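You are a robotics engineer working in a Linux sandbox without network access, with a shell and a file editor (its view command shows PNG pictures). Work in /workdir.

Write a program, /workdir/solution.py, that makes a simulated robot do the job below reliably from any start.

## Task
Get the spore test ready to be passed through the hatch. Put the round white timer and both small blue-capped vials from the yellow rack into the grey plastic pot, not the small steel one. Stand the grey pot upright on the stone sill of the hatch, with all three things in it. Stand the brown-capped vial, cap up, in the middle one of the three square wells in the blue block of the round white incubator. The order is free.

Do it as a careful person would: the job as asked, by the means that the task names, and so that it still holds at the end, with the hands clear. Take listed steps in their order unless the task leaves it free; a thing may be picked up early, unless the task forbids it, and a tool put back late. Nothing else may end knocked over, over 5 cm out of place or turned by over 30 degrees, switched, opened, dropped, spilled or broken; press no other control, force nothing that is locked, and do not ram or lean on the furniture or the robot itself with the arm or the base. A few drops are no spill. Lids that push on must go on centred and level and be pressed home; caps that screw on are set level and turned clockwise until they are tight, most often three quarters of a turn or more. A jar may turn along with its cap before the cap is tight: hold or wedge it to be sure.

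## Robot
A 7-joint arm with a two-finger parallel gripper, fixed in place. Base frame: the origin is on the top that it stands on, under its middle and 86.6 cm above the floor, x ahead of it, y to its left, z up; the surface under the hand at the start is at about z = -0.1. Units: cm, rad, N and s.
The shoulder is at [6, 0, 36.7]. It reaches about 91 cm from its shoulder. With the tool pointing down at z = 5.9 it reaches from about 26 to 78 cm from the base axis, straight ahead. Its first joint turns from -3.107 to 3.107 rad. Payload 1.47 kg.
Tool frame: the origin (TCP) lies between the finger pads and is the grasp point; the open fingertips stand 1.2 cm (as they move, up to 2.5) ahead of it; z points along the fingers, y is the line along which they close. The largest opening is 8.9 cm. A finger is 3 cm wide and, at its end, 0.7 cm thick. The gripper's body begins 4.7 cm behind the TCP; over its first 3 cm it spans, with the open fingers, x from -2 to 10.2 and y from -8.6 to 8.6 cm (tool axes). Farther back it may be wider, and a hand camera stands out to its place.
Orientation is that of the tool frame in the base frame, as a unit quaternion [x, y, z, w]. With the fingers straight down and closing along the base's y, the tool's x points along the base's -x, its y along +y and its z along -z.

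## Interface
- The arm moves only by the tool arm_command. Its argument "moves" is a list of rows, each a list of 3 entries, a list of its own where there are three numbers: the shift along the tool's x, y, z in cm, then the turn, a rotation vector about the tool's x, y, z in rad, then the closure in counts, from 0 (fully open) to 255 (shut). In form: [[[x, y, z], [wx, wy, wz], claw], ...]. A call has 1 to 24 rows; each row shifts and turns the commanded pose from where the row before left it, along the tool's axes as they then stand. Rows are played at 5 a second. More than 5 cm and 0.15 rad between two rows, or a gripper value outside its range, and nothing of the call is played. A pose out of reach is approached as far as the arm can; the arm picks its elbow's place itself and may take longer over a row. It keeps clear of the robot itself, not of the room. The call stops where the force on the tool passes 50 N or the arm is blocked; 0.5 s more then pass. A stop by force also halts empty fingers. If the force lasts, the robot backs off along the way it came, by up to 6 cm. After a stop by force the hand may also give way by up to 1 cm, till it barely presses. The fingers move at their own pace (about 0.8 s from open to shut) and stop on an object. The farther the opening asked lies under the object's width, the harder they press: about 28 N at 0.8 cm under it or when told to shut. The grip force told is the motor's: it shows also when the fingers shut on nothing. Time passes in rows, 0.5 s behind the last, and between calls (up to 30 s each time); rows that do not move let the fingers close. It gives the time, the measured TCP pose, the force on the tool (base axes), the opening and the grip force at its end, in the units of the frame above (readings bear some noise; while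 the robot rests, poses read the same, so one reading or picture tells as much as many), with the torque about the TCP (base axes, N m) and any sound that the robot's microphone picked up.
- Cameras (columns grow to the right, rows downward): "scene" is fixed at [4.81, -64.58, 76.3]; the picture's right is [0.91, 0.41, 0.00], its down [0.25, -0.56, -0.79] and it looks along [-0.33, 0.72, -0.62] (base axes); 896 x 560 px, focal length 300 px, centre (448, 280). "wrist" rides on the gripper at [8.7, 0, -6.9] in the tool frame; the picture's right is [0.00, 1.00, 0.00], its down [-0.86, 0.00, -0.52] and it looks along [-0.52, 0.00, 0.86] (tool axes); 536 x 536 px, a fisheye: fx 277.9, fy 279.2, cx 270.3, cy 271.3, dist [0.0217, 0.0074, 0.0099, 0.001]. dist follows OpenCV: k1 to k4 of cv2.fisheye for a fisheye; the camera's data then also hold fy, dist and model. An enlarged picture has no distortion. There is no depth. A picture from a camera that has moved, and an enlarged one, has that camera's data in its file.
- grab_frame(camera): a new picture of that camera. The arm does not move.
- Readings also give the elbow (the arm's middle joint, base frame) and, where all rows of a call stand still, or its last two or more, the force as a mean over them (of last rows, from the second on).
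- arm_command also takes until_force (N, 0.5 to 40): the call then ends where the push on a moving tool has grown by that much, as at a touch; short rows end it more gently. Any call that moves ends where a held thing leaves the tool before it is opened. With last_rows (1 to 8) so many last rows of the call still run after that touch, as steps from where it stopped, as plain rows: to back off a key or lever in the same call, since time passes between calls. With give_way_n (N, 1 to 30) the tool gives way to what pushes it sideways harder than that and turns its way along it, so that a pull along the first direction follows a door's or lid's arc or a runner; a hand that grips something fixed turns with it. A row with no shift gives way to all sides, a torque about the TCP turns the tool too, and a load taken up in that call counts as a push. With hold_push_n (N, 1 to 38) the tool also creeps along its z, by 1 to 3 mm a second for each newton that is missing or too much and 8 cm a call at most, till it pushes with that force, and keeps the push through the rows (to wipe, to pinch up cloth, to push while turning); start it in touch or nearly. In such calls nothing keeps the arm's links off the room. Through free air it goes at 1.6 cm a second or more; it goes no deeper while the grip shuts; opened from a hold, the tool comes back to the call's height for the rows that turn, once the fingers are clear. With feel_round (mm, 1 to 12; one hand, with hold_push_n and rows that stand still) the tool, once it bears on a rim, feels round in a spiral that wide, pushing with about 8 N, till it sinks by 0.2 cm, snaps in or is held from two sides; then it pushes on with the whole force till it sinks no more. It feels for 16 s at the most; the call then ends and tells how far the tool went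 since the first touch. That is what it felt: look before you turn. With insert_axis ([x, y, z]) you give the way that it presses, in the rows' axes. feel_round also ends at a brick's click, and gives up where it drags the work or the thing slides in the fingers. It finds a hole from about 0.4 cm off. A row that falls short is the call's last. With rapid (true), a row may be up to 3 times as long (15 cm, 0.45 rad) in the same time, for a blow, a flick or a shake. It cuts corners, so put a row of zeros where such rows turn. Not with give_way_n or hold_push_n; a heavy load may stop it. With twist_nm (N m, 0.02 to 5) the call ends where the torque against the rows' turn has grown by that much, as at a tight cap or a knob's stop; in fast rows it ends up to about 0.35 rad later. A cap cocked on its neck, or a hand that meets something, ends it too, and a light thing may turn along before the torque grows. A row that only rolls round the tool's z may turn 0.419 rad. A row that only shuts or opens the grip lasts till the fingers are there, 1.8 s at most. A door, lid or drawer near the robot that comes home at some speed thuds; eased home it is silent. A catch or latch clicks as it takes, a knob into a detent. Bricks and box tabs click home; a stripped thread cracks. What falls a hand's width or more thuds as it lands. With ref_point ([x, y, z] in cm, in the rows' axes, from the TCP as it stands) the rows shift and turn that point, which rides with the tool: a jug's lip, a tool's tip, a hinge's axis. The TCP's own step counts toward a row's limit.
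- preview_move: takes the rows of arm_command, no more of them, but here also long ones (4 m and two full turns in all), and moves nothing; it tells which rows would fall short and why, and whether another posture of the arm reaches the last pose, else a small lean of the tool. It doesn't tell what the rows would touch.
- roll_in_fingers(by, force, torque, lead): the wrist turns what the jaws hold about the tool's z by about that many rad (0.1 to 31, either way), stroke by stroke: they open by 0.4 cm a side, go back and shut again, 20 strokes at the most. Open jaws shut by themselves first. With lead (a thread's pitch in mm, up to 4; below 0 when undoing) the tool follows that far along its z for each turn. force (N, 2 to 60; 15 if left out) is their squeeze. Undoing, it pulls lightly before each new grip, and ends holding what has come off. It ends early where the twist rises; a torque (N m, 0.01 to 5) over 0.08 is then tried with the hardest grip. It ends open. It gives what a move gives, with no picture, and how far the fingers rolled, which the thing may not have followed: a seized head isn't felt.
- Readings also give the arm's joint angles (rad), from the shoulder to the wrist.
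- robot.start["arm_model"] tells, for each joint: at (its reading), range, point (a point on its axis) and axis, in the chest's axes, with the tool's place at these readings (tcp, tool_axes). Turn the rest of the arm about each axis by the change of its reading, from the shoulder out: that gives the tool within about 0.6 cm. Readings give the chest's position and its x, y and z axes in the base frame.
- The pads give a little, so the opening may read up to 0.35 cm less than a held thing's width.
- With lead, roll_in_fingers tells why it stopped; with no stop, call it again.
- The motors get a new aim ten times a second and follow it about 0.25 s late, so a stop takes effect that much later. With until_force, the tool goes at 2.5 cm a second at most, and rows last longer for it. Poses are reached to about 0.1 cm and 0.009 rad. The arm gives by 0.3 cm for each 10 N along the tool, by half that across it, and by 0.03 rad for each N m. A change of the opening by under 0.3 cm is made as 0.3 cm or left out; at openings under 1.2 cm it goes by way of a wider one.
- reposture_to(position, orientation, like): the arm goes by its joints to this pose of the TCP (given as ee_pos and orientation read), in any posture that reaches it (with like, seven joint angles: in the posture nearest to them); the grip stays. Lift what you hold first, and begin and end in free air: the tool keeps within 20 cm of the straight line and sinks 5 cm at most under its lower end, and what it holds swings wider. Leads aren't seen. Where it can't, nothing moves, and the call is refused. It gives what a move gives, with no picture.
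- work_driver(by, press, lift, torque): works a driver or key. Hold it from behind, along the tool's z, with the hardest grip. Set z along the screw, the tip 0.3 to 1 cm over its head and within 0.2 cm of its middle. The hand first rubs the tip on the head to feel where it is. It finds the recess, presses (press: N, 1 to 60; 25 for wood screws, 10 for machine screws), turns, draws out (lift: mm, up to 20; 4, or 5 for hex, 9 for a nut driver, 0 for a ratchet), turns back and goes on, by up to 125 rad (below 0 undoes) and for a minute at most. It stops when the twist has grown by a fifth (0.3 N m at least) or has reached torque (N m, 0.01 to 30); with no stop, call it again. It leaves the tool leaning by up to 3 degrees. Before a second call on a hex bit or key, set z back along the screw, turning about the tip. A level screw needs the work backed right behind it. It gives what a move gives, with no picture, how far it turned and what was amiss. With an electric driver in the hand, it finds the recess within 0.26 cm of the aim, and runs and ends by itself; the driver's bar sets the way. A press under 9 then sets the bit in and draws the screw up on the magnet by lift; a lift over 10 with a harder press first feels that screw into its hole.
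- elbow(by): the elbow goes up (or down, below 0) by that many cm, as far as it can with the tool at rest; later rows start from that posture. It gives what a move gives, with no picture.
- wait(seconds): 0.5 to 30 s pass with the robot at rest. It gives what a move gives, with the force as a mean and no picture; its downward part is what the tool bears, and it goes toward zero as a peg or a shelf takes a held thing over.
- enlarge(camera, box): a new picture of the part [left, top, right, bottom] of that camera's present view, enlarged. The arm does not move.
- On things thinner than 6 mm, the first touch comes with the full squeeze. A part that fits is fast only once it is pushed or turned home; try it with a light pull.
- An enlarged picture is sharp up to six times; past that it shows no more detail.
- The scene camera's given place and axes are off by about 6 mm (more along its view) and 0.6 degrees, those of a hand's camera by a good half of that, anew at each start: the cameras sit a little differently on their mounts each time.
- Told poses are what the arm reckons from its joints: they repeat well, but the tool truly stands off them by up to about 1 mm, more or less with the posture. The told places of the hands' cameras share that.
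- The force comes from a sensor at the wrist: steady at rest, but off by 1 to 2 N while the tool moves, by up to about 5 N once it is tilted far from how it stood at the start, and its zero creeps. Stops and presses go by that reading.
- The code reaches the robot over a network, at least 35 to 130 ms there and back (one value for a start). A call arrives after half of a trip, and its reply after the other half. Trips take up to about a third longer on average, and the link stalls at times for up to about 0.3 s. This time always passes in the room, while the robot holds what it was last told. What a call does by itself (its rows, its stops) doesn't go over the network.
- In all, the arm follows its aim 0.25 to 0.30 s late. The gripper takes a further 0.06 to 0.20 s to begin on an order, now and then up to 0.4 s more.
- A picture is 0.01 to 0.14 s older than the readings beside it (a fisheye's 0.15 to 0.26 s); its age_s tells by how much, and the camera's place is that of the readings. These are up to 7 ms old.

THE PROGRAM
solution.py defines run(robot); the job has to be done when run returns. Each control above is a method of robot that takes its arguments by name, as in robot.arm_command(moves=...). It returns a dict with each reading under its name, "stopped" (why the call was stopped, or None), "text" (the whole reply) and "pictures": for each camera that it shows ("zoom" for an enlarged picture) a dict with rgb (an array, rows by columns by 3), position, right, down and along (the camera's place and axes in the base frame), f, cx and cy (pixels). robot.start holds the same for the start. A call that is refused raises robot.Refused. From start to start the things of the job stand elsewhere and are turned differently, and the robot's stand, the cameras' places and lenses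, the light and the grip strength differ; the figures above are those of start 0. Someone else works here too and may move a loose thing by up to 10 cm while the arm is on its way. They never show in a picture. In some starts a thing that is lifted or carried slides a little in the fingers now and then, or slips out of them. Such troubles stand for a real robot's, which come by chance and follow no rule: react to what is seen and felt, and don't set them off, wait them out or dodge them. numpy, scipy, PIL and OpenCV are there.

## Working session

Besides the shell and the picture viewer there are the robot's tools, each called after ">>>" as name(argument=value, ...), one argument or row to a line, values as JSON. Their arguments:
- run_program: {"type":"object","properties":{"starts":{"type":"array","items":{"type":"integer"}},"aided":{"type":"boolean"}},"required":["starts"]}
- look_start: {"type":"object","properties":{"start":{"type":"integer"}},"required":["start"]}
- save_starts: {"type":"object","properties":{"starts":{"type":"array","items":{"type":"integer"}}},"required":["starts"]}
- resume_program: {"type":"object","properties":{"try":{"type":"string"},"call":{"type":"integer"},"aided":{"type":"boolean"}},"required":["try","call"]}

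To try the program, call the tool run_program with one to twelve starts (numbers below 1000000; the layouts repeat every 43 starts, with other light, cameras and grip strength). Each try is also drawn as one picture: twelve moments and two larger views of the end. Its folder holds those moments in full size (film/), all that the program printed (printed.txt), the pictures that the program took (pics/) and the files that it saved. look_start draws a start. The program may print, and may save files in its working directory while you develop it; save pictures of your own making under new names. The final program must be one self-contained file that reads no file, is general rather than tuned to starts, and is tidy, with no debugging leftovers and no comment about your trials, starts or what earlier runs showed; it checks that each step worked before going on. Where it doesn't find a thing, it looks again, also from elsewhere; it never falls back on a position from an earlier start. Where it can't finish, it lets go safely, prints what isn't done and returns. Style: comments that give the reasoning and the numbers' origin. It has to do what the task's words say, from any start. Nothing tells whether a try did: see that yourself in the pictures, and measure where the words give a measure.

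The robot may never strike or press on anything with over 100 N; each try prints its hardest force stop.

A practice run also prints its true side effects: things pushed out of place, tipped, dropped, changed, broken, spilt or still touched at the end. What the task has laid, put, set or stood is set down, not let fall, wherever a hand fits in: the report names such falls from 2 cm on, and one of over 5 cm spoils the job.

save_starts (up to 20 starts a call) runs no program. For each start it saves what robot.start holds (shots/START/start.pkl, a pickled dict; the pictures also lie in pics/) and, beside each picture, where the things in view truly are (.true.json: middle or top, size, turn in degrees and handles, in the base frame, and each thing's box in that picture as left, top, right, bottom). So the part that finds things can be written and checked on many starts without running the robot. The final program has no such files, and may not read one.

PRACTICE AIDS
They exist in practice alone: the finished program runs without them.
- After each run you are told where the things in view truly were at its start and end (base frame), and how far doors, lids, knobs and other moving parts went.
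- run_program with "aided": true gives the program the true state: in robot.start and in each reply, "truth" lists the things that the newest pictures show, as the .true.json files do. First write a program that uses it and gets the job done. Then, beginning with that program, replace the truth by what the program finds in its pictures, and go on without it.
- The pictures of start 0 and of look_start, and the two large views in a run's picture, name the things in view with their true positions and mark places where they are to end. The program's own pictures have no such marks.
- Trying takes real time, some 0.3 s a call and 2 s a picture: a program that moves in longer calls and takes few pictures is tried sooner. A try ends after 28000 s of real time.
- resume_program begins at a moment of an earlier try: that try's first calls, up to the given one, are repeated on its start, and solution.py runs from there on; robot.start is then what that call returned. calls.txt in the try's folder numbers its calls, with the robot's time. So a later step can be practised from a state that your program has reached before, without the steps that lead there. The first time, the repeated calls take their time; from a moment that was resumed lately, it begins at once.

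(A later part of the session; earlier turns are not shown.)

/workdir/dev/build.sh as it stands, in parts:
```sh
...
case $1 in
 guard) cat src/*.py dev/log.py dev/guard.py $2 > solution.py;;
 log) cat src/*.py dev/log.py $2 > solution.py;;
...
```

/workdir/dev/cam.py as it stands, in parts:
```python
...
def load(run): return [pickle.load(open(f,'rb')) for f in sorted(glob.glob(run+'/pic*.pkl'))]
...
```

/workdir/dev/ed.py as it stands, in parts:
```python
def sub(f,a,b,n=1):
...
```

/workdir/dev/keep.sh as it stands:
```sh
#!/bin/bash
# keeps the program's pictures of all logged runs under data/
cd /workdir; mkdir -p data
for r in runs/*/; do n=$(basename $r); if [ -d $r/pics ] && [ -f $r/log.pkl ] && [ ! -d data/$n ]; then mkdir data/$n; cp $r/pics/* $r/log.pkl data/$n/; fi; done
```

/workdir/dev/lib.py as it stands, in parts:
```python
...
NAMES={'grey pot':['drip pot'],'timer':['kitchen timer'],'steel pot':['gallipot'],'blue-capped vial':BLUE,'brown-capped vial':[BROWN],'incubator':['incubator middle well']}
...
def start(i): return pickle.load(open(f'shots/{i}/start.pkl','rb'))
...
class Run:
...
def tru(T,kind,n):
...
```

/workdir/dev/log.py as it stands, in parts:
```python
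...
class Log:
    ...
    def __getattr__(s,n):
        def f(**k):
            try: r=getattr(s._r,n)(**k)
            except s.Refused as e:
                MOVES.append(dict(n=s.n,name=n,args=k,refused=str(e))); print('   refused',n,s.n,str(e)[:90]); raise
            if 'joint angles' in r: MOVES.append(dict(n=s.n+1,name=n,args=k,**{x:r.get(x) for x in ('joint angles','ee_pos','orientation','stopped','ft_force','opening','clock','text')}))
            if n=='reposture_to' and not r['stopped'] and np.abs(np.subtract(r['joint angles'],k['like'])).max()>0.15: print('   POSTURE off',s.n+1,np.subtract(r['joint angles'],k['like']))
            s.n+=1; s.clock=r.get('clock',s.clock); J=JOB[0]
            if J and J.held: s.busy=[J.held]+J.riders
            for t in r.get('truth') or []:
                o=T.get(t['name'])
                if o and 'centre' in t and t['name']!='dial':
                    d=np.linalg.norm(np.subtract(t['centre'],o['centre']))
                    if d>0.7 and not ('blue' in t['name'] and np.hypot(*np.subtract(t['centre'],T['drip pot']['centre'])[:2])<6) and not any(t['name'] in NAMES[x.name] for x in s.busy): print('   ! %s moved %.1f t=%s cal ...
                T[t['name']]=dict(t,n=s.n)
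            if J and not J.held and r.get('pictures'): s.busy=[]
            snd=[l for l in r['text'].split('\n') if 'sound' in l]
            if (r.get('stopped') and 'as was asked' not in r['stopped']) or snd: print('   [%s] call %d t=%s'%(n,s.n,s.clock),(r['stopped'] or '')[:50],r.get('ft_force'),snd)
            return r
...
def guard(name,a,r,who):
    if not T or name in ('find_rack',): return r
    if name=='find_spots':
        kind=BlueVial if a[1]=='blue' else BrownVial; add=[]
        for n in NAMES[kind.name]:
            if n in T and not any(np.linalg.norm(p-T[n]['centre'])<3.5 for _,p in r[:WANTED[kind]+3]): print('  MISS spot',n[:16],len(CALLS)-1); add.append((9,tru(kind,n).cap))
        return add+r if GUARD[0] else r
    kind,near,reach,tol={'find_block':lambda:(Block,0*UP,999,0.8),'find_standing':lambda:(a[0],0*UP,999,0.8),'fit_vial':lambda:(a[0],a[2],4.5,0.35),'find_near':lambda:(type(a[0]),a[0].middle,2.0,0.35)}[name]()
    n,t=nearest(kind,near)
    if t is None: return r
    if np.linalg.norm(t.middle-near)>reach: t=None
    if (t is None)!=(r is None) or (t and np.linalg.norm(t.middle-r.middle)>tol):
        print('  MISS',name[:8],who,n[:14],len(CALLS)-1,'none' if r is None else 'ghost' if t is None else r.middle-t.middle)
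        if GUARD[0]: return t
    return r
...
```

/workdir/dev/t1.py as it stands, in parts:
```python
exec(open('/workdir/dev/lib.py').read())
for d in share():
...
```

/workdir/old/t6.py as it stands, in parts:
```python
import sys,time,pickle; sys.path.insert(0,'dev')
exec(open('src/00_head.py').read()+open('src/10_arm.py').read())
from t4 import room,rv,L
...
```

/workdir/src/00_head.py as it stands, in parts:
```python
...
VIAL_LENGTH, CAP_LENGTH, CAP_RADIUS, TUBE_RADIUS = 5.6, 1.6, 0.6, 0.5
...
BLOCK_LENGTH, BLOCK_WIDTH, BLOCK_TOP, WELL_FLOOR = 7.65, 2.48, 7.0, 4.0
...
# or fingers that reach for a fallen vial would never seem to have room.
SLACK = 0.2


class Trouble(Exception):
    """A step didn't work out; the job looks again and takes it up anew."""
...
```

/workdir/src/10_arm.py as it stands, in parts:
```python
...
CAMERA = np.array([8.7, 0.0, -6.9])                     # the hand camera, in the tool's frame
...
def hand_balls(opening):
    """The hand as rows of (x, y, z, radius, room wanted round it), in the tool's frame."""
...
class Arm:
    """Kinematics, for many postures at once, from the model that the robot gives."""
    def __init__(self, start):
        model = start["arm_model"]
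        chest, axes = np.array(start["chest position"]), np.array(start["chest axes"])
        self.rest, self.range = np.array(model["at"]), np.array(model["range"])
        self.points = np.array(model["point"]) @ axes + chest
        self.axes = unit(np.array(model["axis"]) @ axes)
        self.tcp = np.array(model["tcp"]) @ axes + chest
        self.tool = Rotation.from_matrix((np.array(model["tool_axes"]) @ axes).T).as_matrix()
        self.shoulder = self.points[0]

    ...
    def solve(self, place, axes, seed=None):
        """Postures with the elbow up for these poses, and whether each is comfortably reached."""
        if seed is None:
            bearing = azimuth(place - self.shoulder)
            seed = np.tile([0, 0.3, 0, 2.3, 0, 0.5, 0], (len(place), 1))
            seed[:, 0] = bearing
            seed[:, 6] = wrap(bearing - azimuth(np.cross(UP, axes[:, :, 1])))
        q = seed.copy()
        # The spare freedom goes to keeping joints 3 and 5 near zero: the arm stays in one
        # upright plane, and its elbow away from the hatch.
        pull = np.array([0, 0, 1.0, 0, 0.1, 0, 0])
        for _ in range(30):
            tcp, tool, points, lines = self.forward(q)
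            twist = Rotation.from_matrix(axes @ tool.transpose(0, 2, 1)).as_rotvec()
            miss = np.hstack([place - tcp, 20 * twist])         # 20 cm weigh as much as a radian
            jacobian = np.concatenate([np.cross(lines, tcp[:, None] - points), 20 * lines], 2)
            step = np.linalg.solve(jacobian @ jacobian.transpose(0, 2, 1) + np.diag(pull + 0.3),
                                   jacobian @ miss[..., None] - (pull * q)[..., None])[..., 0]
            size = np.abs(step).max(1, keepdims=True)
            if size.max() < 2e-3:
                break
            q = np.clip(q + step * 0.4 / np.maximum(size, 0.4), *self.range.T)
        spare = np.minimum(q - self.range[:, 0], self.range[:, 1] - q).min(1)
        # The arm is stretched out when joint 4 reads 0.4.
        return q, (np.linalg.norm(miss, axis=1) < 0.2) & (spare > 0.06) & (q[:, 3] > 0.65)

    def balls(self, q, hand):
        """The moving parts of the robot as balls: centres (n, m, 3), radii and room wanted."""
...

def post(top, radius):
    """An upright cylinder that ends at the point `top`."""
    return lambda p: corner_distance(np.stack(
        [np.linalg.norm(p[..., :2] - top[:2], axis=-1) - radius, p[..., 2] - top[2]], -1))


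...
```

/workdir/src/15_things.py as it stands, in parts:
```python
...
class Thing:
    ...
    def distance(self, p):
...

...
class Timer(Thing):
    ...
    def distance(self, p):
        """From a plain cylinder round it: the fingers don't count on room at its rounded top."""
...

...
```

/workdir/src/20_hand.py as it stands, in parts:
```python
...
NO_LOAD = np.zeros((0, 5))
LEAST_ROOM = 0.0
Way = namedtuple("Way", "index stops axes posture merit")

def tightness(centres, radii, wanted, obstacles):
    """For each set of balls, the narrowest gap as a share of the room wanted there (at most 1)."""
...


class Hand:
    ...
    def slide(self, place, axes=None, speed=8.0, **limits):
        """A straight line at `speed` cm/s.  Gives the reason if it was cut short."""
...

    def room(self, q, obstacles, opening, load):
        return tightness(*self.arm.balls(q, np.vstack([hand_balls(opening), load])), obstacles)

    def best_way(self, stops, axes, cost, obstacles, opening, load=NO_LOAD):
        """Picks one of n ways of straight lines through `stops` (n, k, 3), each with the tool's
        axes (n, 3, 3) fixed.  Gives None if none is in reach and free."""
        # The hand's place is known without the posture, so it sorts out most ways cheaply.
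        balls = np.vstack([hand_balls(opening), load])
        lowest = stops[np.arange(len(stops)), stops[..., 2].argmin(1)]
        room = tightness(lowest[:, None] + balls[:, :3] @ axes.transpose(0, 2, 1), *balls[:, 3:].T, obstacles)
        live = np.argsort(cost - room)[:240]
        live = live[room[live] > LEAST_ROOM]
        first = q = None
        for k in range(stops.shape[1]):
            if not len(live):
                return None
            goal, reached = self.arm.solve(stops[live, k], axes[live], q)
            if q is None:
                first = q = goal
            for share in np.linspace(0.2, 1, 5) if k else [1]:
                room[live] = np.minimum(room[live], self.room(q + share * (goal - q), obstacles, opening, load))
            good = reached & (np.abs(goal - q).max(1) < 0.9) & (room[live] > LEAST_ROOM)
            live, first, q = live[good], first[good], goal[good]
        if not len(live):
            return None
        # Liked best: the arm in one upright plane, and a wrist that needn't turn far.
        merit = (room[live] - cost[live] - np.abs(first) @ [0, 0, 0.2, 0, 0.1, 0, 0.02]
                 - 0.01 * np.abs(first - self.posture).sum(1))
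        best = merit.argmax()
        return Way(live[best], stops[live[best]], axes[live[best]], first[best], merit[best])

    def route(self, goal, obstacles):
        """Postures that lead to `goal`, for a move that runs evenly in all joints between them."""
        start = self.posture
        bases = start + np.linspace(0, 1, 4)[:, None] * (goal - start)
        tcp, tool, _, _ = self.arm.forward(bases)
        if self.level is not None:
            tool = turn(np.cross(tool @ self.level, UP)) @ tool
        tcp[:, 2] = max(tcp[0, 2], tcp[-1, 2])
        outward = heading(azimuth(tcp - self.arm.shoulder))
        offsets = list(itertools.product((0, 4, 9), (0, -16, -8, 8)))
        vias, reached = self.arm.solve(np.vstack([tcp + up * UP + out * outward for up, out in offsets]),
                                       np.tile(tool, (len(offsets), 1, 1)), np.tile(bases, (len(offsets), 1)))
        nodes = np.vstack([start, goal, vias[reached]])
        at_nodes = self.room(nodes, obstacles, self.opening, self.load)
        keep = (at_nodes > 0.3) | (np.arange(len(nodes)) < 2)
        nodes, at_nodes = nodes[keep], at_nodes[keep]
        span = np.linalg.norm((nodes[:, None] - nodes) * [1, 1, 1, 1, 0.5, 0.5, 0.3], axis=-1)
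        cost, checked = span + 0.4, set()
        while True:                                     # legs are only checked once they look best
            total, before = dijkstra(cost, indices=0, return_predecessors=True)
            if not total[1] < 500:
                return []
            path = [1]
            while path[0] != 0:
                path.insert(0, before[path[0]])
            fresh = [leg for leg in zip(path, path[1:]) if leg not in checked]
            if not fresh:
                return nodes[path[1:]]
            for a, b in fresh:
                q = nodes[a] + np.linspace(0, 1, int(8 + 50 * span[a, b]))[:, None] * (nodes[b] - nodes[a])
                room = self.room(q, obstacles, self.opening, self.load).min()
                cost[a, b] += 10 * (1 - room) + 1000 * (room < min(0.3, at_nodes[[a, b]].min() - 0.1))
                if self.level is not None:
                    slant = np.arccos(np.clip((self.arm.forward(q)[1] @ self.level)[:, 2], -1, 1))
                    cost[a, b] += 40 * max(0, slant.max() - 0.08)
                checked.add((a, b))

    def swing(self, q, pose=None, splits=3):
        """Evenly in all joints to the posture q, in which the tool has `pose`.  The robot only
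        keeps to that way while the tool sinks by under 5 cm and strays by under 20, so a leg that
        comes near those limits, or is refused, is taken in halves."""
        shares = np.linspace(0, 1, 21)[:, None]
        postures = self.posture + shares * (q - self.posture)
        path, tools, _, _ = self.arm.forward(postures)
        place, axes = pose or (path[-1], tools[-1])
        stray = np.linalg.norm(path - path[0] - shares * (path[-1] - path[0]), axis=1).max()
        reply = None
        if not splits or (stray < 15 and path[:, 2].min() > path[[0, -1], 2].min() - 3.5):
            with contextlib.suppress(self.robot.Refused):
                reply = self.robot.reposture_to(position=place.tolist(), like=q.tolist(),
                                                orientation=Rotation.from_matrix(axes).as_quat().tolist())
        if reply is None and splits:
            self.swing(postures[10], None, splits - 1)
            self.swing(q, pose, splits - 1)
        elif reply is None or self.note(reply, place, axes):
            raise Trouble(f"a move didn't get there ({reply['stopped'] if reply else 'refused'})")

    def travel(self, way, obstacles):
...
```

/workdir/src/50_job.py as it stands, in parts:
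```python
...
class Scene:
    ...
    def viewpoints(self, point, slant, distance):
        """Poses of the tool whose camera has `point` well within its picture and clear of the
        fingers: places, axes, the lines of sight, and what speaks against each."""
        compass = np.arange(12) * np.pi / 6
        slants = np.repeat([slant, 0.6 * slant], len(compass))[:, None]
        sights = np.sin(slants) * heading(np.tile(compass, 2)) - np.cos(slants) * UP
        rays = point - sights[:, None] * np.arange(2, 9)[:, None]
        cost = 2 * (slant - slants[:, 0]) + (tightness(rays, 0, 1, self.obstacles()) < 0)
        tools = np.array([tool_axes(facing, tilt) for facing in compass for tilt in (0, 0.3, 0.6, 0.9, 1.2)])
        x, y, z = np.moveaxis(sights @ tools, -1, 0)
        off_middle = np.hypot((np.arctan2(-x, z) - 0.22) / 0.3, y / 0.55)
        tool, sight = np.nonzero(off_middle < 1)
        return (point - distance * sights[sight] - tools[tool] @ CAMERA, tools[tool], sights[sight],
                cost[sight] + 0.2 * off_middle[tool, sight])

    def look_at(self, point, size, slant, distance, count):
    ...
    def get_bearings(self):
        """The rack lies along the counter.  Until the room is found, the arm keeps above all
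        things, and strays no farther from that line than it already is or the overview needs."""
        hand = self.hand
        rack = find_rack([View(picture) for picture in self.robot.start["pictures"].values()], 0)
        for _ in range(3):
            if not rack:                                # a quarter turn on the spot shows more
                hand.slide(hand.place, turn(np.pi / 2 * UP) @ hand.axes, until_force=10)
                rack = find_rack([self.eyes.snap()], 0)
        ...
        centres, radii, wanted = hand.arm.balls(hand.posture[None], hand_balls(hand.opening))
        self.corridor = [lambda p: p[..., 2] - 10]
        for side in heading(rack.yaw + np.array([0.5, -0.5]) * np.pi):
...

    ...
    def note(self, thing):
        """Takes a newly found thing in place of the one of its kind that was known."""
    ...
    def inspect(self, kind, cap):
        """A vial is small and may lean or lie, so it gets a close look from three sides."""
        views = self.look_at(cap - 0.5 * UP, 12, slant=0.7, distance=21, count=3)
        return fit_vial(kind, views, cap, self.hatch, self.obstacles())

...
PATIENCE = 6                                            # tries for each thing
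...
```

```bash
cd /workdir && dev/keep.sh; cat > dev/t5.py <<'E'
exec(open('/workdir/dev/lib.py').read())
for rn in sys.argv[1:]:
    R=Run(rn.replace('_','_start')); arm=Arm(start(0)); T=[c['truth'] for c in R.calls if c['name']=='find_block'][0]
    things=[tru(T,k,n) for k in (Block,Pot,Timer,BrownVial,BlueVial) for n in NAMES[k.name]]
    prev=None
    for m in R.moves:
        if 'refused' in m: print('refused',np.array(prev['joint angles']),np.array(m['args']['like']),np.array(m['args']['position'])); continue
        if m['name']=='reposture_to' and prev:
            a,b=np.array(prev['joint angles']),np.array(m['joint angles']); q=a+np.linspace(0,1,60)[:,None]*(b-a); c,r,w=arm.balls(q,hand_balls(m['opening']))
            g=np.min([t.distance(c) for t in things],0)-r; i,j=np.unravel_index(g.argmin(),g.shape)
            if g.min()<1.5 or (c[...,2]-r).min()<7: print(rn,m['n'],'gap %.2f ball %d at %d'%(g.min(),j,i),'lowest %.1f'%(c[...,2]-r).min(),a,b,m['ee_pos'])
        prev=m
E
python dev/t5.py 019_56 019_51
```

```text
019_56 33 gap 1.68 ball 2 at 16 lowest 3.7 [ 0.16  0.03  0.03  2.66 -0.    0.45 -1.38] [ 0.23  0.88  0.    2.84  0.18 -1.47  0.13] [43.4, 4.06, 8.96]
019_56 37 gap -0.26 ball 4 at 59 lowest 3.8 [ 0.22  0.62 -0.01  2.73  0.18 -1.11  0.06] [-0.08  0.62 -0.    2.25  0.14 -0.12 -0.59] [59.84, -6.23, 6.38]
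019_56 38 gap -0.35 ball 4 at 1 lowest 3.8 [-0.08  0.62 -0.    2.25  0.14 -0.12 -0.59] [-0.38  0.63  0.02  1.75  0.28  0.89 -1.39] [59.52, -15.39, 12.93]
019_56 39 gap 10.16 ball 10 at 9 lowest 6.3 [-0.38  0.63  0.02  1.75  0.28  0.89 -1.39] [-0.65  0.93  0.06  1.5   0.67  1.38 -2.54] [55.1, -16.17, 8.99]
019_56 42 gap 0.92 ball 80 at 40 lowest 2.8 [-0.65  0.93  0.06  1.5   0.67  1.38 -2.54] [ 0.12  0.89 -0.03  1.45 -0.28  1.41  0.75] [55.41, -1.92, 9.03]
019_56 43 gap 2.04 ball 8 at 7 lowest 4.2 [ 0.12  0.89 -0.03  1.45 -0.28  1.41  0.75] [ 0.52  0.99 -0.1   1.39 -0.73  1.32  2.42] [61.84, 9.1, 8.95]
019_56 47 gap 3.30 ball 63 at 59 lowest 2.6 [ 0.41  0.58 -0.02  1.67 -0.24  0.95  1.41] [ 0.3   0.69 -0.02  2.17 -0.1  -0.14  0.79] [59.9, 16.68, 5.52]
019_56 48 gap 0.89 ball 0 at 54 lowest 1.7 [ 0.3   0.69 -0.02  2.17 -0.1  -0.14  0.79] [ 0.2   0.8   0.    2.68  0.17 -1.23  0.07] [50.35, 4.68, 9.01]
019_56 49 gap 1.01 ball 0 at 10 lowest 5.2 [ 0.2   0.8   0.    2.68  0.17 -1.23  0.07] [ 0.21  0.98  0.01  2.81  0.17 -1.54  0.12] [42.45, 3.86, 7.13]
019_56 52 gap 1.95 ball 24 at 0 lowest 5.2 [ 0.21  0.98  0.01  2.81  0.17 -1.54  0.12] [ 0.2   0.7   0.    2.72  0.17 -1.18  0.06] [50.38, 4.61, 11.18]
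019_56 53 gap 0.10 ball 4 at 58 lowest 3.4 [ 0.2   0.7   0.    2.72  0.17 -1.18  0.06] [-0.09  0.62  0.01  2.26  0.23 -0.12 -0.67] [59.41, -6.58, 6.3]
019_56 54 gap -0.09 ball 10 at 6 lowest 3.8 [-0.09  0.62  0.01  2.26  0.23 -0.12 -0.67] [-0.41  0.54  0.04  1.79  0.24  0.94 -1.37] [58.17, -15.97, 16.17]
019_56 55 gap 11.85 ball 11 at 59 lowest 5.2 [-0.41  0.54  0.04  1.79  0.24  0.94 -1.37] [-0.67  0.95  0.06  1.51  0.66  1.35 -2.57] [54.13, -16.54, 7.15]
019_56 58 gap 0.20 ball 80 at 39 lowest 0.9 [-0.67  0.95  0.06  1.51  0.66  1.35 -2.57] [ 0.12  0.9  -0.04  1.49 -0.28  1.36  0.76] [54.39, -2.33, 7.18]
019_56 59 gap 2.06 ball 8 at 12 lowest 2.3 [ 0.12  0.9  -0.04  1.49 -0.28  1.36  0.76] [ 0.52  1.01 -0.09  1.42 -0.74  1.29  2.45] [60.93, 8.8, 7.12]
019_56 62 gap 0.40 ball 3 at 19 lowest 2.4 [ 0.52  1.01 -0.09  1.43 -0.74  1.29  2.45] [ 0.14  0.29  0.07  2.35  0.64  0.14 -0.03] [57.09, 8.83, 16.16]
019_56 63 gap 1.00 ball 50 at 47 lowest 3.3 [ 0.14  0.29  0.07  2.35  0.64  0.14 -0.03] [-0.15  0.99 -0.01  2.81 -0.13 -1.55 -0.09] [42.2, -2.83, 7.18]
019_56 66 gap 1.36 ball 2 at 0 lowest 2.6 [-0.15  0.99 -0.01  2.81 -0.13 -1.55 -0.09] [-0.14  0.34 -0.14  2.57  0.16 -0.15 -0.86] [50.01, -15.43, 11.22]
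019_56 67 gap 8.88 ball 10 at 46 lowest 1.0 [-0.14  0.34 -0.14  2.57  0.16 -0.15 -0.86] [-0.57  1.15  0.07  1.14  0.69  1.44 -2.41] [62.49, -14.53, 7.19]
019_56 70 gap 2.85 ball 4 at 52 lowest 2.3 [-0.57  1.16  0.07  1.14  0.69  1.44 -2.41] [-0.22  1.02  0.03  1.25  0.21  1.46 -0.78] [58.0, -5.28, 7.21]
019_56 71 gap 0.94 ball 5 at 31 lowest 0.8 [-0.22  1.02  0.03  1.25  0.21  1.46 -0.78] [ 0.51  1.06 -0.1   1.33 -0.73  1.31  2.42] [62.52, 8.83, 7.13]
019_56 74 gap 2.39 ball 51 at 48 lowest -0.1 [ 0.51  1.06 -0.1   1.33 -0.73  1.31  2.41] [ 0.25  0.8   0.03  1.79 -0.29  0.64  1.39] [59.44, 13.4, 3.09]
019_56 75 gap 2.55 ball 51 at 0 lowest 1.1 [ 0.25  0.8   0.03  1.79 -0.29  0.64  1.39] [-0.04  0.55  0.19  2.24  0.08 -0.03  0.42] [60.71, 8.99, 10.02]
019_56 76 gap -0.40 ball 7 at 28 lowest 3.8 [-0.04  0.55  0.19  2.24  0.08 -0.03  0.42] [-0.1   0.8  -0.02  2.83 -0.1  -1.38 -0.04] [45.49, -2.36, 10.0]
019_56 79 gap -0.57 ball 6 at 51 lowest 3.2 [-0.1   0.8  -0.02  2.82 -0.1  -1.38 -0.04] [-0.17  0.71 -0.05  2.46 -0.12 -0.68 -0.29] [56.14, -8.73, 6.12]
019_56 80 gap 0.15 ball 30 at 0 lowest 3.2 [-0.17  0.71 -0.05  2.46 -0.12 -0.68 -0.29] [-0.23  0.62 -0.07  2.09 -0.12  0.02 -0.55] [62.86, -17.16, 10.03]
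019_56 81 gap 8.41 ball 70 at 0 lowest 2.5 [-0.23  0.62 -0.07  2.09 -0.12  0.02 -0.55] [-0.39  0.92  0.01  1.52  0.27  0.76 -1.42] [63.6, -19.91, 4.39]
019_56 82 gap 10.10 ball 10 at 47 lowest 1.9 [-0.39  0.92  0.01  1.52  0.27  0.76 -1.42] [-0.53  1.22  0.05  0.95  0.71  1.52 -2.31] [65.82, -14.05, 10.02]
019_56 85 gap 2.81 ball 4 at 30 lowest 3.3 [-0.53  1.22  0.05  0.95  0.71  1.52 -2.31] [ 0.16  1.04 -0.06  1.12 -0.23  1.51  0.76] [61.61, 0.27, 9.97]
019_56 86 gap 3.78 ball 8 at 0 lowest 5.2 [ 0.16  1.04 -0.06  1.12 -0.23  1.51  0.76] [ 0.5   1.11 -0.1   1.14 -0.71  1.41  2.32] [65.87, 9.46, 10.02]
019_56 89 gap 5.51 ball 51 at 59 lowest 1.9 [ 0.5   1.11 -0.1   1.14 -0.71  1.41  2.31] [ 0.25  0.8  -0.    1.75 -0.41  0.64  1.45] [62.11, 10.68, 4.41]
019_56 90 gap 5.07 ball 39 at 25 lowest 2.3 [ 0.25  0.8  -0.    1.75 -0.41  0.64  1.45] [-0.03  0.49  0.15  2.36 -0.09 -0.12  0.55] [57.79, 8.18, 10.03]
019_56 91 gap -0.01 ball 7 at 33 lowest 4.8 [-0.03  0.49  0.15  2.36 -0.09 -0.12  0.55] [-0.08  0.79 -0.    2.71 -0.07 -1.25 -0.03] [49.69, -1.8, 9.41]
019_56 94 gap -0.47 ball 5 at 35 lowest 3.5 [-0.08  0.79 -0.    2.71 -0.07 -1.25 -0.03] [0.1  0.73 0.06 1.9  0.15 0.08 0.32] [69.34, 9.34, 9.49]
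019_56 95 gap 6.17 ball 63 at 0 lowest 1.7 [0.1  0.73 0.06 1.9  0.15 0.08 0.32] [ 0.29  1.04 -0.02  1.31 -0.27  0.8   1.24] [69.81, 13.99, 3.74]
019_56 96 gap 4.60 ball 70 at 31 lowest 1.2 [ 0.29  1.04 -0.02  1.31 -0.27  0.8   1.24] [ 0.46  1.37 -0.1   0.69 -0.7   1.54  2.18] [70.05, 9.91, 9.45]
019_56 99 gap 1.10 ball 8 at 46 lowest 2.6 [ 0.46  1.36 -0.1   0.7  -0.7   1.54  2.19] [-0.25  1.11  0.04  1.01  0.2   1.56 -0.83] [61.81, -7.13, 9.44]
019_56 100 gap 4.75 ball 8 at 0 lowest 4.6 [-0.25  1.11  0.04  1.01  0.2   1.56 -0.83] [-0.57  1.15  0.06  1.09  0.69  1.49 -2.38] [63.23, -15.4, 9.36]
refused [-2.17 -0.71 -0.04  2.91 -0.03  0.94 -0.08] [-1.33 -0.76 -0.    2.93  0.    0.96 -1.86] [ 11.62 -23.18  23.78]
refused [-1.7  -0.74 -0.06  2.92 -0.06  0.95 -0.93] [-1.33 -0.76 -0.    2.93  0.    0.96 -1.86] [ 11.62 -23.18  23.78]
refused [-1.7  -0.74 -0.06  2.92 -0.06  0.95 -0.93] [-1.52 -0.75 -0.03  2.93 -0.03  0.96 -1.4 ] [  6.53 -24.1   23.84]
refused [-1.7  -0.74 -0.06  2.92 -0.06  0.95 -0.93] [-1.61 -0.74 -0.05  2.93 -0.04  0.96 -1.16] [  3.92 -24.15  23.86]
019_51 37 gap 0.72 ball 8 at 40 lowest 2.4 [-1.28  0.46 -0.    1.82  0.33  0.96 -1.28] [-0.92  0.63  0.    2.33  0.35 -0.2  -0.51] [33.27, -42.77, 4.7]
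019_51 38 gap 1.00 ball 9 at 22 lowest 1.6 [-0.92  0.63  0.    2.33  0.35 -0.2  -0.51] [-0.53  0.79 -0.03  2.85  0.37 -1.34  0.25] [32.3, -27.95, 10.18]
019_51 41 gap 0.95 ball 0 at 18 lowest 4.0 [-0.53  0.79 -0.03  2.85  0.37 -1.34  0.25] [-0.53  0.43 -0.04  2.22 -0.07  0.12  1.01] [53.08, -30.32, 14.25]
019_51 42 gap 3.21 ball 3 at 22 lowest 5.1 [-0.53  0.43 -0.04  2.22 -0.07  0.12  1.01] [-0.5   1.05 -0.03  1.24 -0.72  1.45  2.42] [45.9, -41.49, 10.19]
019_51 46 gap 4.70 ball 71 at 59 lowest 1.4 [-0.59  0.68 -0.05  1.48 -0.23  1.06  1.38] [-0.73  0.73 -0.03  2.15 -0.05 -0.15  0.73] [47.32, -38.62, 4.22]
019_51 47 gap 1.30 ball 11 at 36 lowest 0.6 [-0.73  0.73 -0.03  2.15 -0.05 -0.15  0.73] [-0.85  0.78 -0.02  2.83  0.13 -1.36  0.1 ] [28.59, -32.76, 10.18]
019_51 50 gap 2.29 ball 11 at 24 lowest 0.3 [-0.85  0.79 -0.02  2.83  0.13 -1.36  0.1 ] [-0.75  0.72  0.01  2.26 -0.02 -0.26  0.68] [45.45, -35.96, 3.4]
019_51 51 gap 4.82 ball 71 at 0 lowest 0.5 [-0.75  0.72  0.01  2.26 -0.02 -0.26  0.68] [-0.59  0.65 -0.06  1.7  -0.31  0.85  1.41] [50.1, -38.86, 14.19]
019_51 55 gap 0.71 ball 5 at 37 lowest 1.0 [-0.51  1.24 -0.05  0.89 -0.7   1.56  2.3 ] [-1.    1.17  0.    1.03  0.03  1.48 -0.02] [36.31, -46.24, 4.44]
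019_51 56 gap 0.85 ball 4 at 20 lowest 1.1 [-1.    1.17  0.    1.03  0.03  1.48 -0.02] [-1.53  1.1   0.1   1.17  0.73  1.39 -2.32] [28.62, -56.24, 10.18]
019_51 59 gap 9.42 ball 10 at 22 lowest 2.0 [-1.53  1.1   0.1   1.17  0.73  1.39 -2.32] [-1.29  0.86 -0.01  1.61  0.26  0.71 -1.27] [24.6, -56.56, 4.62]
019_51 60 gap 5.56 ball 6 at 59 lowest 2.8 [-1.29  0.86 -0.01  1.61  0.26  0.71 -1.27] [-1.05  0.64 -0.11  2.06 -0.21  0.04 -0.24] [30.78, -54.81, 10.13]
019_51 61 gap 0.17 ball 6 at 15 lowest 4.3 [-1.05  0.64 -0.11  2.06 -0.21  0.04 -0.24] [-0.84  0.79 -0.01  2.7   0.16 -1.24  0.08] [31.6, -35.66, 9.4]
019_51 64 gap -0.47 ball 0 at 42 lowest 3.9 [-0.84  0.79 -0.01  2.7   0.16 -1.24  0.07] [-1.06  0.71 -0.09  1.95 -0.23  0.06 -0.17] [32.72, -56.89, 9.47]
019_51 65 gap 5.26 ball 50 at 0 lowest 1.9 [-1.06  0.71 -0.09  1.95 -0.23  0.06 -0.17] [-1.27  1.   -0.01  1.39  0.26  0.77 -1.2 ] [27.56, -60.05, 3.74]
019_51 66 gap 9.37 ball 10 at 41 lowest 1.2 [-1.27  1.   -0.01  1.39  0.26  0.77 -1.2 ] [-1.47  1.27  0.08  0.87  0.74  1.46 -2.22] [31.51, -59.15, 9.4]
019_51 69 gap 1.43 ball 9 at 46 lowest 2.8 [-1.47  1.27  0.08  0.87  0.74  1.46 -2.22] [-0.78  1.12 -0.02  0.99 -0.19  1.57  0.81] [41.84, -43.5, 9.37]
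019_51 70 gap 4.62 ball 9 at 0 lowest 4.5 [-0.78  1.12 -0.02  0.99 -0.19  1.57  0.81] [-0.44  1.22 -0.07  0.95 -0.66  1.55  2.36] [50.09, -40.69, 9.43]
019_51 134 gap 4.23 ball 1 at 20 lowest 6.7 [-0.86  0.36  0.    2.6   0.01 -0.41 -0.5 ] [-0.97  0.86 -0.02  2.89  0.04 -1.51  0.05] [24.92, -31.03, 9.99]
019_51 137 gap 3.71 ball 2 at 40 lowest 4.0 [-0.96  0.86 -0.02  2.89  0.04 -1.51  0.05] [-0.98  0.39  0.12  2.56 -0.26 -0.21  0.84] [39.27, -32.34, 10.01]
019_51 138 gap 4.67 ball 0 at 10 lowest 2.2 [-0.98  0.39  0.12  2.56 -0.26 -0.21  0.84] [-0.7   0.72 -0.01  1.9  -0.45  0.6   1.59] [43.95, -37.28, 4.36]
019_51 139 gap 6.22 ball 80 at 0 lowest 1.9 [-0.7   0.72 -0.01  1.9  -0.45  0.6   1.59] [-0.53  1.05 -0.03  1.24 -0.74  1.43  2.41] [45.22, -42.79, 10.04]
019_51 142 gap 1.03 ball 8 at 20 lowest 3.6 [-0.53  1.05 -0.03  1.24 -0.74  1.43  2.41] [-1.22  0.94  0.03  1.31  0.24  1.46 -0.79] [30.64, -45.96, 10.03]
019_51 143 gap 5.48 ball 8 at 0 lowest 5.2 [-1.22  0.94  0.03  1.31  0.24  1.46 -0.79] [-1.56  1.02  0.06  1.3   0.73  1.39 -2.4 ] [24.98, -54.47, 10.01]
019_51 146 gap 8.26 ball 10 at 59 lowest 2.2 [-1.56  1.02  0.06  1.3   0.73  1.39 -2.4 ] [-1.29  0.73 -0.04  1.89  0.53  0.62 -1.61] [22.44, -51.28, 4.7]
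019_51 147 gap 7.07 ball 10 at 59 lowest 2.4 [-1.29  0.73 -0.04  1.89  0.53  0.62 -1.61] [-1.    0.43 -0.17  2.48  0.24 -0.16 -0.73] [21.18, -46.5, 10.22]
019_51 148 gap 2.73 ball 10 at 33 lowest 4.9 [-1.    0.43 -0.17  2.48  0.24 -0.16 -0.73] [-1.    0.78  0.01  2.81  0.05 -1.34  0.02] [27.21, -34.58, 10.13]
019_51 151 gap 0.45 ball 11 at 33 lowest 4.6 [-1.    0.78  0.01  2.81  0.05 -1.34  0.02] [-0.96  0.48  0.14  2.37 -0.03 -0.13  0.59] [42.5, -37.56, 10.23]
019_51 152 gap 5.18 ball 11 at 0 lowest 2.2 [-0.96  0.48  0.14  2.37 -0.03 -0.13  0.59] [-0.76  0.86  0.05  1.64 -0.38  0.7   1.44] [48.43, -40.97, 4.26]
019_51 153 gap 6.10 ball 11 at 35 lowest 1.7 [-0.76  0.86  0.05  1.64 -0.38  0.7   1.44] [-0.55  1.23 -0.04  0.93 -0.73  1.52  2.29] [47.48, -46.3, 10.12]
019_51 156 gap 0.63 ball 8 at 42 lowest 3.6 [-0.55  1.23 -0.04  0.93 -0.73  1.52  2.29] [-1.21  1.09  0.03  1.02  0.24  1.56 -0.75] [32.94, -49.96, 10.21]
019_51 157 gap 5.61 ball 8 at 0 lowest 5.4 [-1.21  1.09  0.03  1.02  0.24  1.56 -0.75] [-1.55  1.17  0.09  1.03  0.71  1.45 -2.29] [27.17, -58.03, 10.14]
019_51 160 gap 11.72 ball 10 at 24 lowest 3.9 [-1.55  1.17  0.09  1.03  0.71  1.45 -2.29] [-1.35  0.87  0.02  1.52  0.27  0.8  -1.31] [23.8, -58.92, 7.21]
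019_51 161 gap 10.55 ball 2 at 59 lowest 5.1 [-1.35  0.87  0.02  1.52  0.27  0.8  -1.31] [-1.16  0.56 -0.05  2.02 -0.18  0.14 -0.34] [28.39, -57.3, 14.17]
019_51 162 gap -0.18 ball 0 at 31 lowest 5.4 [-1.16  0.56 -0.05  2.02 -0.18  0.14 -0.34] [-0.95  0.79 -0.01  2.7   0.07 -1.24  0.04] [29.77, -37.08, 9.35]
019_51 165 gap -0.45 ball 10 at 30 lowest 3.5 [-0.95  0.79 -0.01  2.7   0.07 -1.24  0.04] [-1.15  0.74 -0.05  1.89 -0.18  0.08 -0.28] [30.17, -59.74, 9.39]
019_51 166 gap 7.15 ball 62 at 0 lowest 1.7 [-1.15  0.74 -0.05  1.89 -0.18  0.08 -0.28] [-1.32  1.06  0.01  1.28  0.27  0.82 -1.24] [26.03, -62.58, 3.67]
019_51 167 gap 11.70 ball 10 at 42 lowest 1.2 [-1.32  1.06  0.01  1.28  0.27  0.82 -1.24] [-1.51  1.36  0.1   0.71  0.7   1.53 -2.19] [29.76, -60.47, 9.44]
019_51 170 gap 2.08 ball 8 at 28 lowest 2.7 [-1.51  1.36  0.11  0.7   0.7   1.53 -2.18] [-0.79  1.11 -0.05  1.   -0.19  1.56  0.82] [40.37, -44.88, 9.46]
019_51 171 gap 4.71 ball 8 at 0 lowest 4.7 [-0.79  1.11 -0.05  1.   -0.19  1.56  0.82] [-0.48  1.16 -0.05  1.06 -0.7   1.5   2.37] [48.21, -42.04, 9.4]
019_51 174 gap 7.43 ball 63 at 4 lowest 3.6 [-0.48  1.16 -0.05  1.06 -0.7   1.5   2.37] [-0.72  0.56  0.01  2.03  0.08  0.15  0.65] [52.16, -40.23, 13.79]
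019_51 175 gap 0.53 ball 7 at 44 lowest 4.9 [-0.72  0.56  0.01  2.03  0.08  0.15  0.65] [-0.83  0.77 -0.03  2.71  0.15 -1.23  0.09] [31.5, -35.75, 9.7]
019_51 178 gap -0.45 ball 0 at 42 lowest 4.1 [-0.83  0.77 -0.03  2.71  0.15 -1.23  0.09] [-1.05  0.7  -0.1   1.95 -0.21  0.07 -0.19] [32.7, -56.82, 9.64]
019_51 179 gap 5.49 ball 50 at 0 lowest 2.2 [-1.05  0.7  -0.1   1.95 -0.21  0.07 -0.19] [-1.26  0.99 -0.01  1.41  0.27  0.77 -1.2 ] [27.73, -59.91, 4.02]
019_51 180 gap 9.27 ball 10 at 39 lowest 1.5 [-1.26  0.99 -0.01  1.41  0.27  0.77 -1.2 ] [-1.47  1.26  0.08  0.88  0.74  1.46 -2.23] [31.56, -59.08, 9.68]
019_51 183 gap 1.44 ball 9 at 45 lowest 3.1 [-1.47  1.26  0.08  0.89  0.74  1.46 -2.22] [-0.77  1.12 -0.04  0.98 -0.18  1.59  0.81] [41.91, -43.41, 9.71]
019_51 184 gap 4.99 ball 9 at 0 lowest 4.9 [-0.77  1.12 -0.04  0.98 -0.18  1.59  0.81] [-0.45  1.2  -0.05  0.97 -0.67  1.55  2.36] [49.99, -40.73, 9.77]
019_51 187 gap 5.97 ball 62 at 46 lowest 6.4 [-0.45  1.2  -0.05  0.97 -0.67  1.55  2.36] [-0.62  1.02 -0.07  1.24 -0.64  0.92  1.62] [53.22, -49.45, 9.68]
019_51 188 gap 2.77 ball 10 at 30 lowest 1.2 [-0.62  1.02 -0.07  1.24 -0.64  0.92  1.62] [-1.09  1.21  0.06  1.48 -0.86 -0.51  0.39] [53.88, -53.62, 5.03]
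019_51 191 gap 3.33 ball 82 at 0 lowest 3.0 [-1.09  1.21  0.06  1.48 -0.86 -0.5   0.4 ] [-0.87  1.19  0.    0.93 -0.09  0.72  0.24] [55.03, -59.22, 10.07]
019_51 195 gap 1.18 ball 8 at 21 lowest 1.7 [-0.73  1.01 -0.03  1.2  -0.11  0.51  0.37] [-0.14  1.38 -0.59  1.35  0.68 -0.19  0.26] [65.51, -46.84, 4.96]
```

```bash
cd /workdir && python - <<'E'
exec(open('/workdir/dev/ed.py').read())
sub('00_head.py','''SLACK = 0.2
''','''SLACK = 0.2
# Nothing on the counter is taller than a vial in its well, and the counter lies within 1 cm of z = 0.
ABOVE_ALL = WELL_FLOOR + VIAL_LENGTH + 1.0
''')
sub('10_arm.py','''def post(top''','''def floor(height):
    return lambda p: p[..., 2] - height


def post(top''')
sub('20_hand.py','''    def room(self, q, obstacles, opening, load):
        return tightness(*self.arm.balls(q, np.vstack([hand_balls(opening), load])), obstacles)

''','')
sub('20_hand.py','obstacles, opening, load=NO_LOAD):','obstacles, opening):')
sub('20_hand.py','balls = np.vstack([hand_balls(opening), load])','balls = hand_balls(opening)')
sub('20_hand.py','''                room[live] = np.minimum(room[live], self.room(q + share * (goal - q), obstacles, opening, load))
''','''                room[live] = np.minimum(room[live], tightness(*self.arm.balls(q + share * (goal - q), balls), obstacles))
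''')
sub('20_hand.py','> LEAST_ROOM','> 0',2)
sub('20_hand.py','LEAST_ROOM = 0.0\n','')
sub('20_hand.py','''        start = self.posture
        bases''','''        # Such moves are fast and feel little, so they want a centimetre more room.  And as a thing
        # may be unseen or moved, they keep above all things if their two ends allow it.
        start, balls = self.posture, np.vstack([hand_balls(self.opening) + [0, 0, 0, 0, 1], self.load])
        centres, radii, wanted = self.arm.balls(np.array([start, goal]), balls)
        obstacles = obstacles + [floor(min((centres[..., 2] - radii - wanted).min(), ABOVE_ALL))]
        bases''')
sub('20_hand.py','(0, 4, 9), (0, -16, -8, 8)','(0, 3, 7, 13), (0, -16, -8, 8)')
sub('20_hand.py','self.room(nodes, obstacles, self.opening, self.load)','tightness(*self.arm.balls(nodes, balls), obstacles)')
sub('20_hand.py','self.room(q, obstacles, self.opening, self.load).min()','tightness(*self.arm.balls(q, balls), obstacles).min()')
sub('20_hand.py','''        elif reply is None or self.note(reply, place, axes):
            raise Trouble(f"a move didn't get there ({reply['stopped'] if reply else 'refused'})")
''','''            return
        stopped = self.note(reply, place, axes) if reply else self.slide(place, axes)
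        if stopped:
            raise Trouble(f"a move didn't get there ({stopped})")
''')
sub('20_hand.py','''or is refused, is taken in halves."""''','''or is refused, is taken in halves; an eighth is as good as straight."""''')
sub('50_job.py','[lambda p: p[..., 2] - 10]','[floor(ABOVE_ALL)]')
sub('50_job.py','''        return (point - distance * sights[sight] - tools[tool] @ CAMERA, tools[tool], sights[sight],
                cost[sight] + 0.2 * off_middle[tool, sight])
''','''        tools, sights, cost = tools[tool], sights[sight], cost[sight] + 0.2 * off_middle[tool, sight]
        # It backs off along the line of sight until the fingertips are above all things.
        places = point - distance * sights - tools @ CAMERA
        places += sights * np.maximum(ABOVE_ALL + 3 - places[:, 2:], 0) / sights[:, 2:]
        return places, tools, sights, cost
''')
sub('50_job.py','slant=0.7, distance=21','slant=0.62, distance=21')
sub('10_arm.py','''        # The arm is stretched out when joint 4 reads 0.4.
        return q, (np.linalg.norm(miss, axis=1) < 0.2) & (spare > 0.06) & (q[:, 3] > 0.65)''','''        # The arm is stretched out when joint 4 reads 0.4.
        return q, (np.linalg.norm(miss, axis=1) < 0.2) & (spare > 0.06) & (q[:, 3] > 0.65)''')
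s=open('dev/t5.py').read()
s=s.replace("if g.min()<1.5 or (c[...,2]-r).min()<7: print(rn,m['n'],'gap %.2f ball %d at %d'%(g.min(),j,i),'lowest %.1f'%(c[...,2]-r).min(),a,b,m['ee_pos'])","if g.min()<1.0: print(rn,m['n'],'gap %.2f ball %d at %d'%(g.min(),j,i),'lowest %.1f'%(c[...,2]-r).min())")
s=s.replace("            a,b=np","            T=[p['truth'] for p in R.pics if p['n']<max(m['n'],25)][-1]; things=[tru(T,k,n) for k in (Block,Pot,Timer,BrownVial,BlueVial) for n in NAMES[k.name] if n in T]\n            a,b=np").replace("    things=[tru(T,k,n) for k in (Block,Pot,Timer,BrownVial,BlueVial) for n in NAMES[k.name]]\n","")
open('dev/t5.py','w').write(s)
s=open('dev/log.py').read()
s=s.replace("if d>0.7 and not","if d>1.0 and not ('vial' in t['name'] and 'rack' not in t['name'] and t['tilt']<30) and not").replace("a[0].middle,2.0,0.35)","a[0].middle,2.0,0.7 if isinstance(a[0],Pot) else 0.45)")
open('dev/log.py','w').write(s)
E
rm -rf data/019* data/018_start56; cat > /tmp/f.py <<'E'
SALT=0; PATIENCE=4; FAULTS={'brown-capped vial':['transit','lift','transit'],'blue-capped vial':['transit','transit','lift']}
E
dev/build.sh log "/tmp/f.py dev/inject.py"; python -c "
import pickle;print(pickle.load(open('/workdir/shots/0/start.pkl','rb'))['arm_model']['range'])"
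```

```text
1700 solution.py
[[-3.05433, 3.05433], [-2.02458, 2.05949], [-3.05433, 3.05433], [-0.05236, 3.15905], [-3.05433, 3.05433], [-1.65806, 3.10669], [-3.05433, 3.05433]]
```

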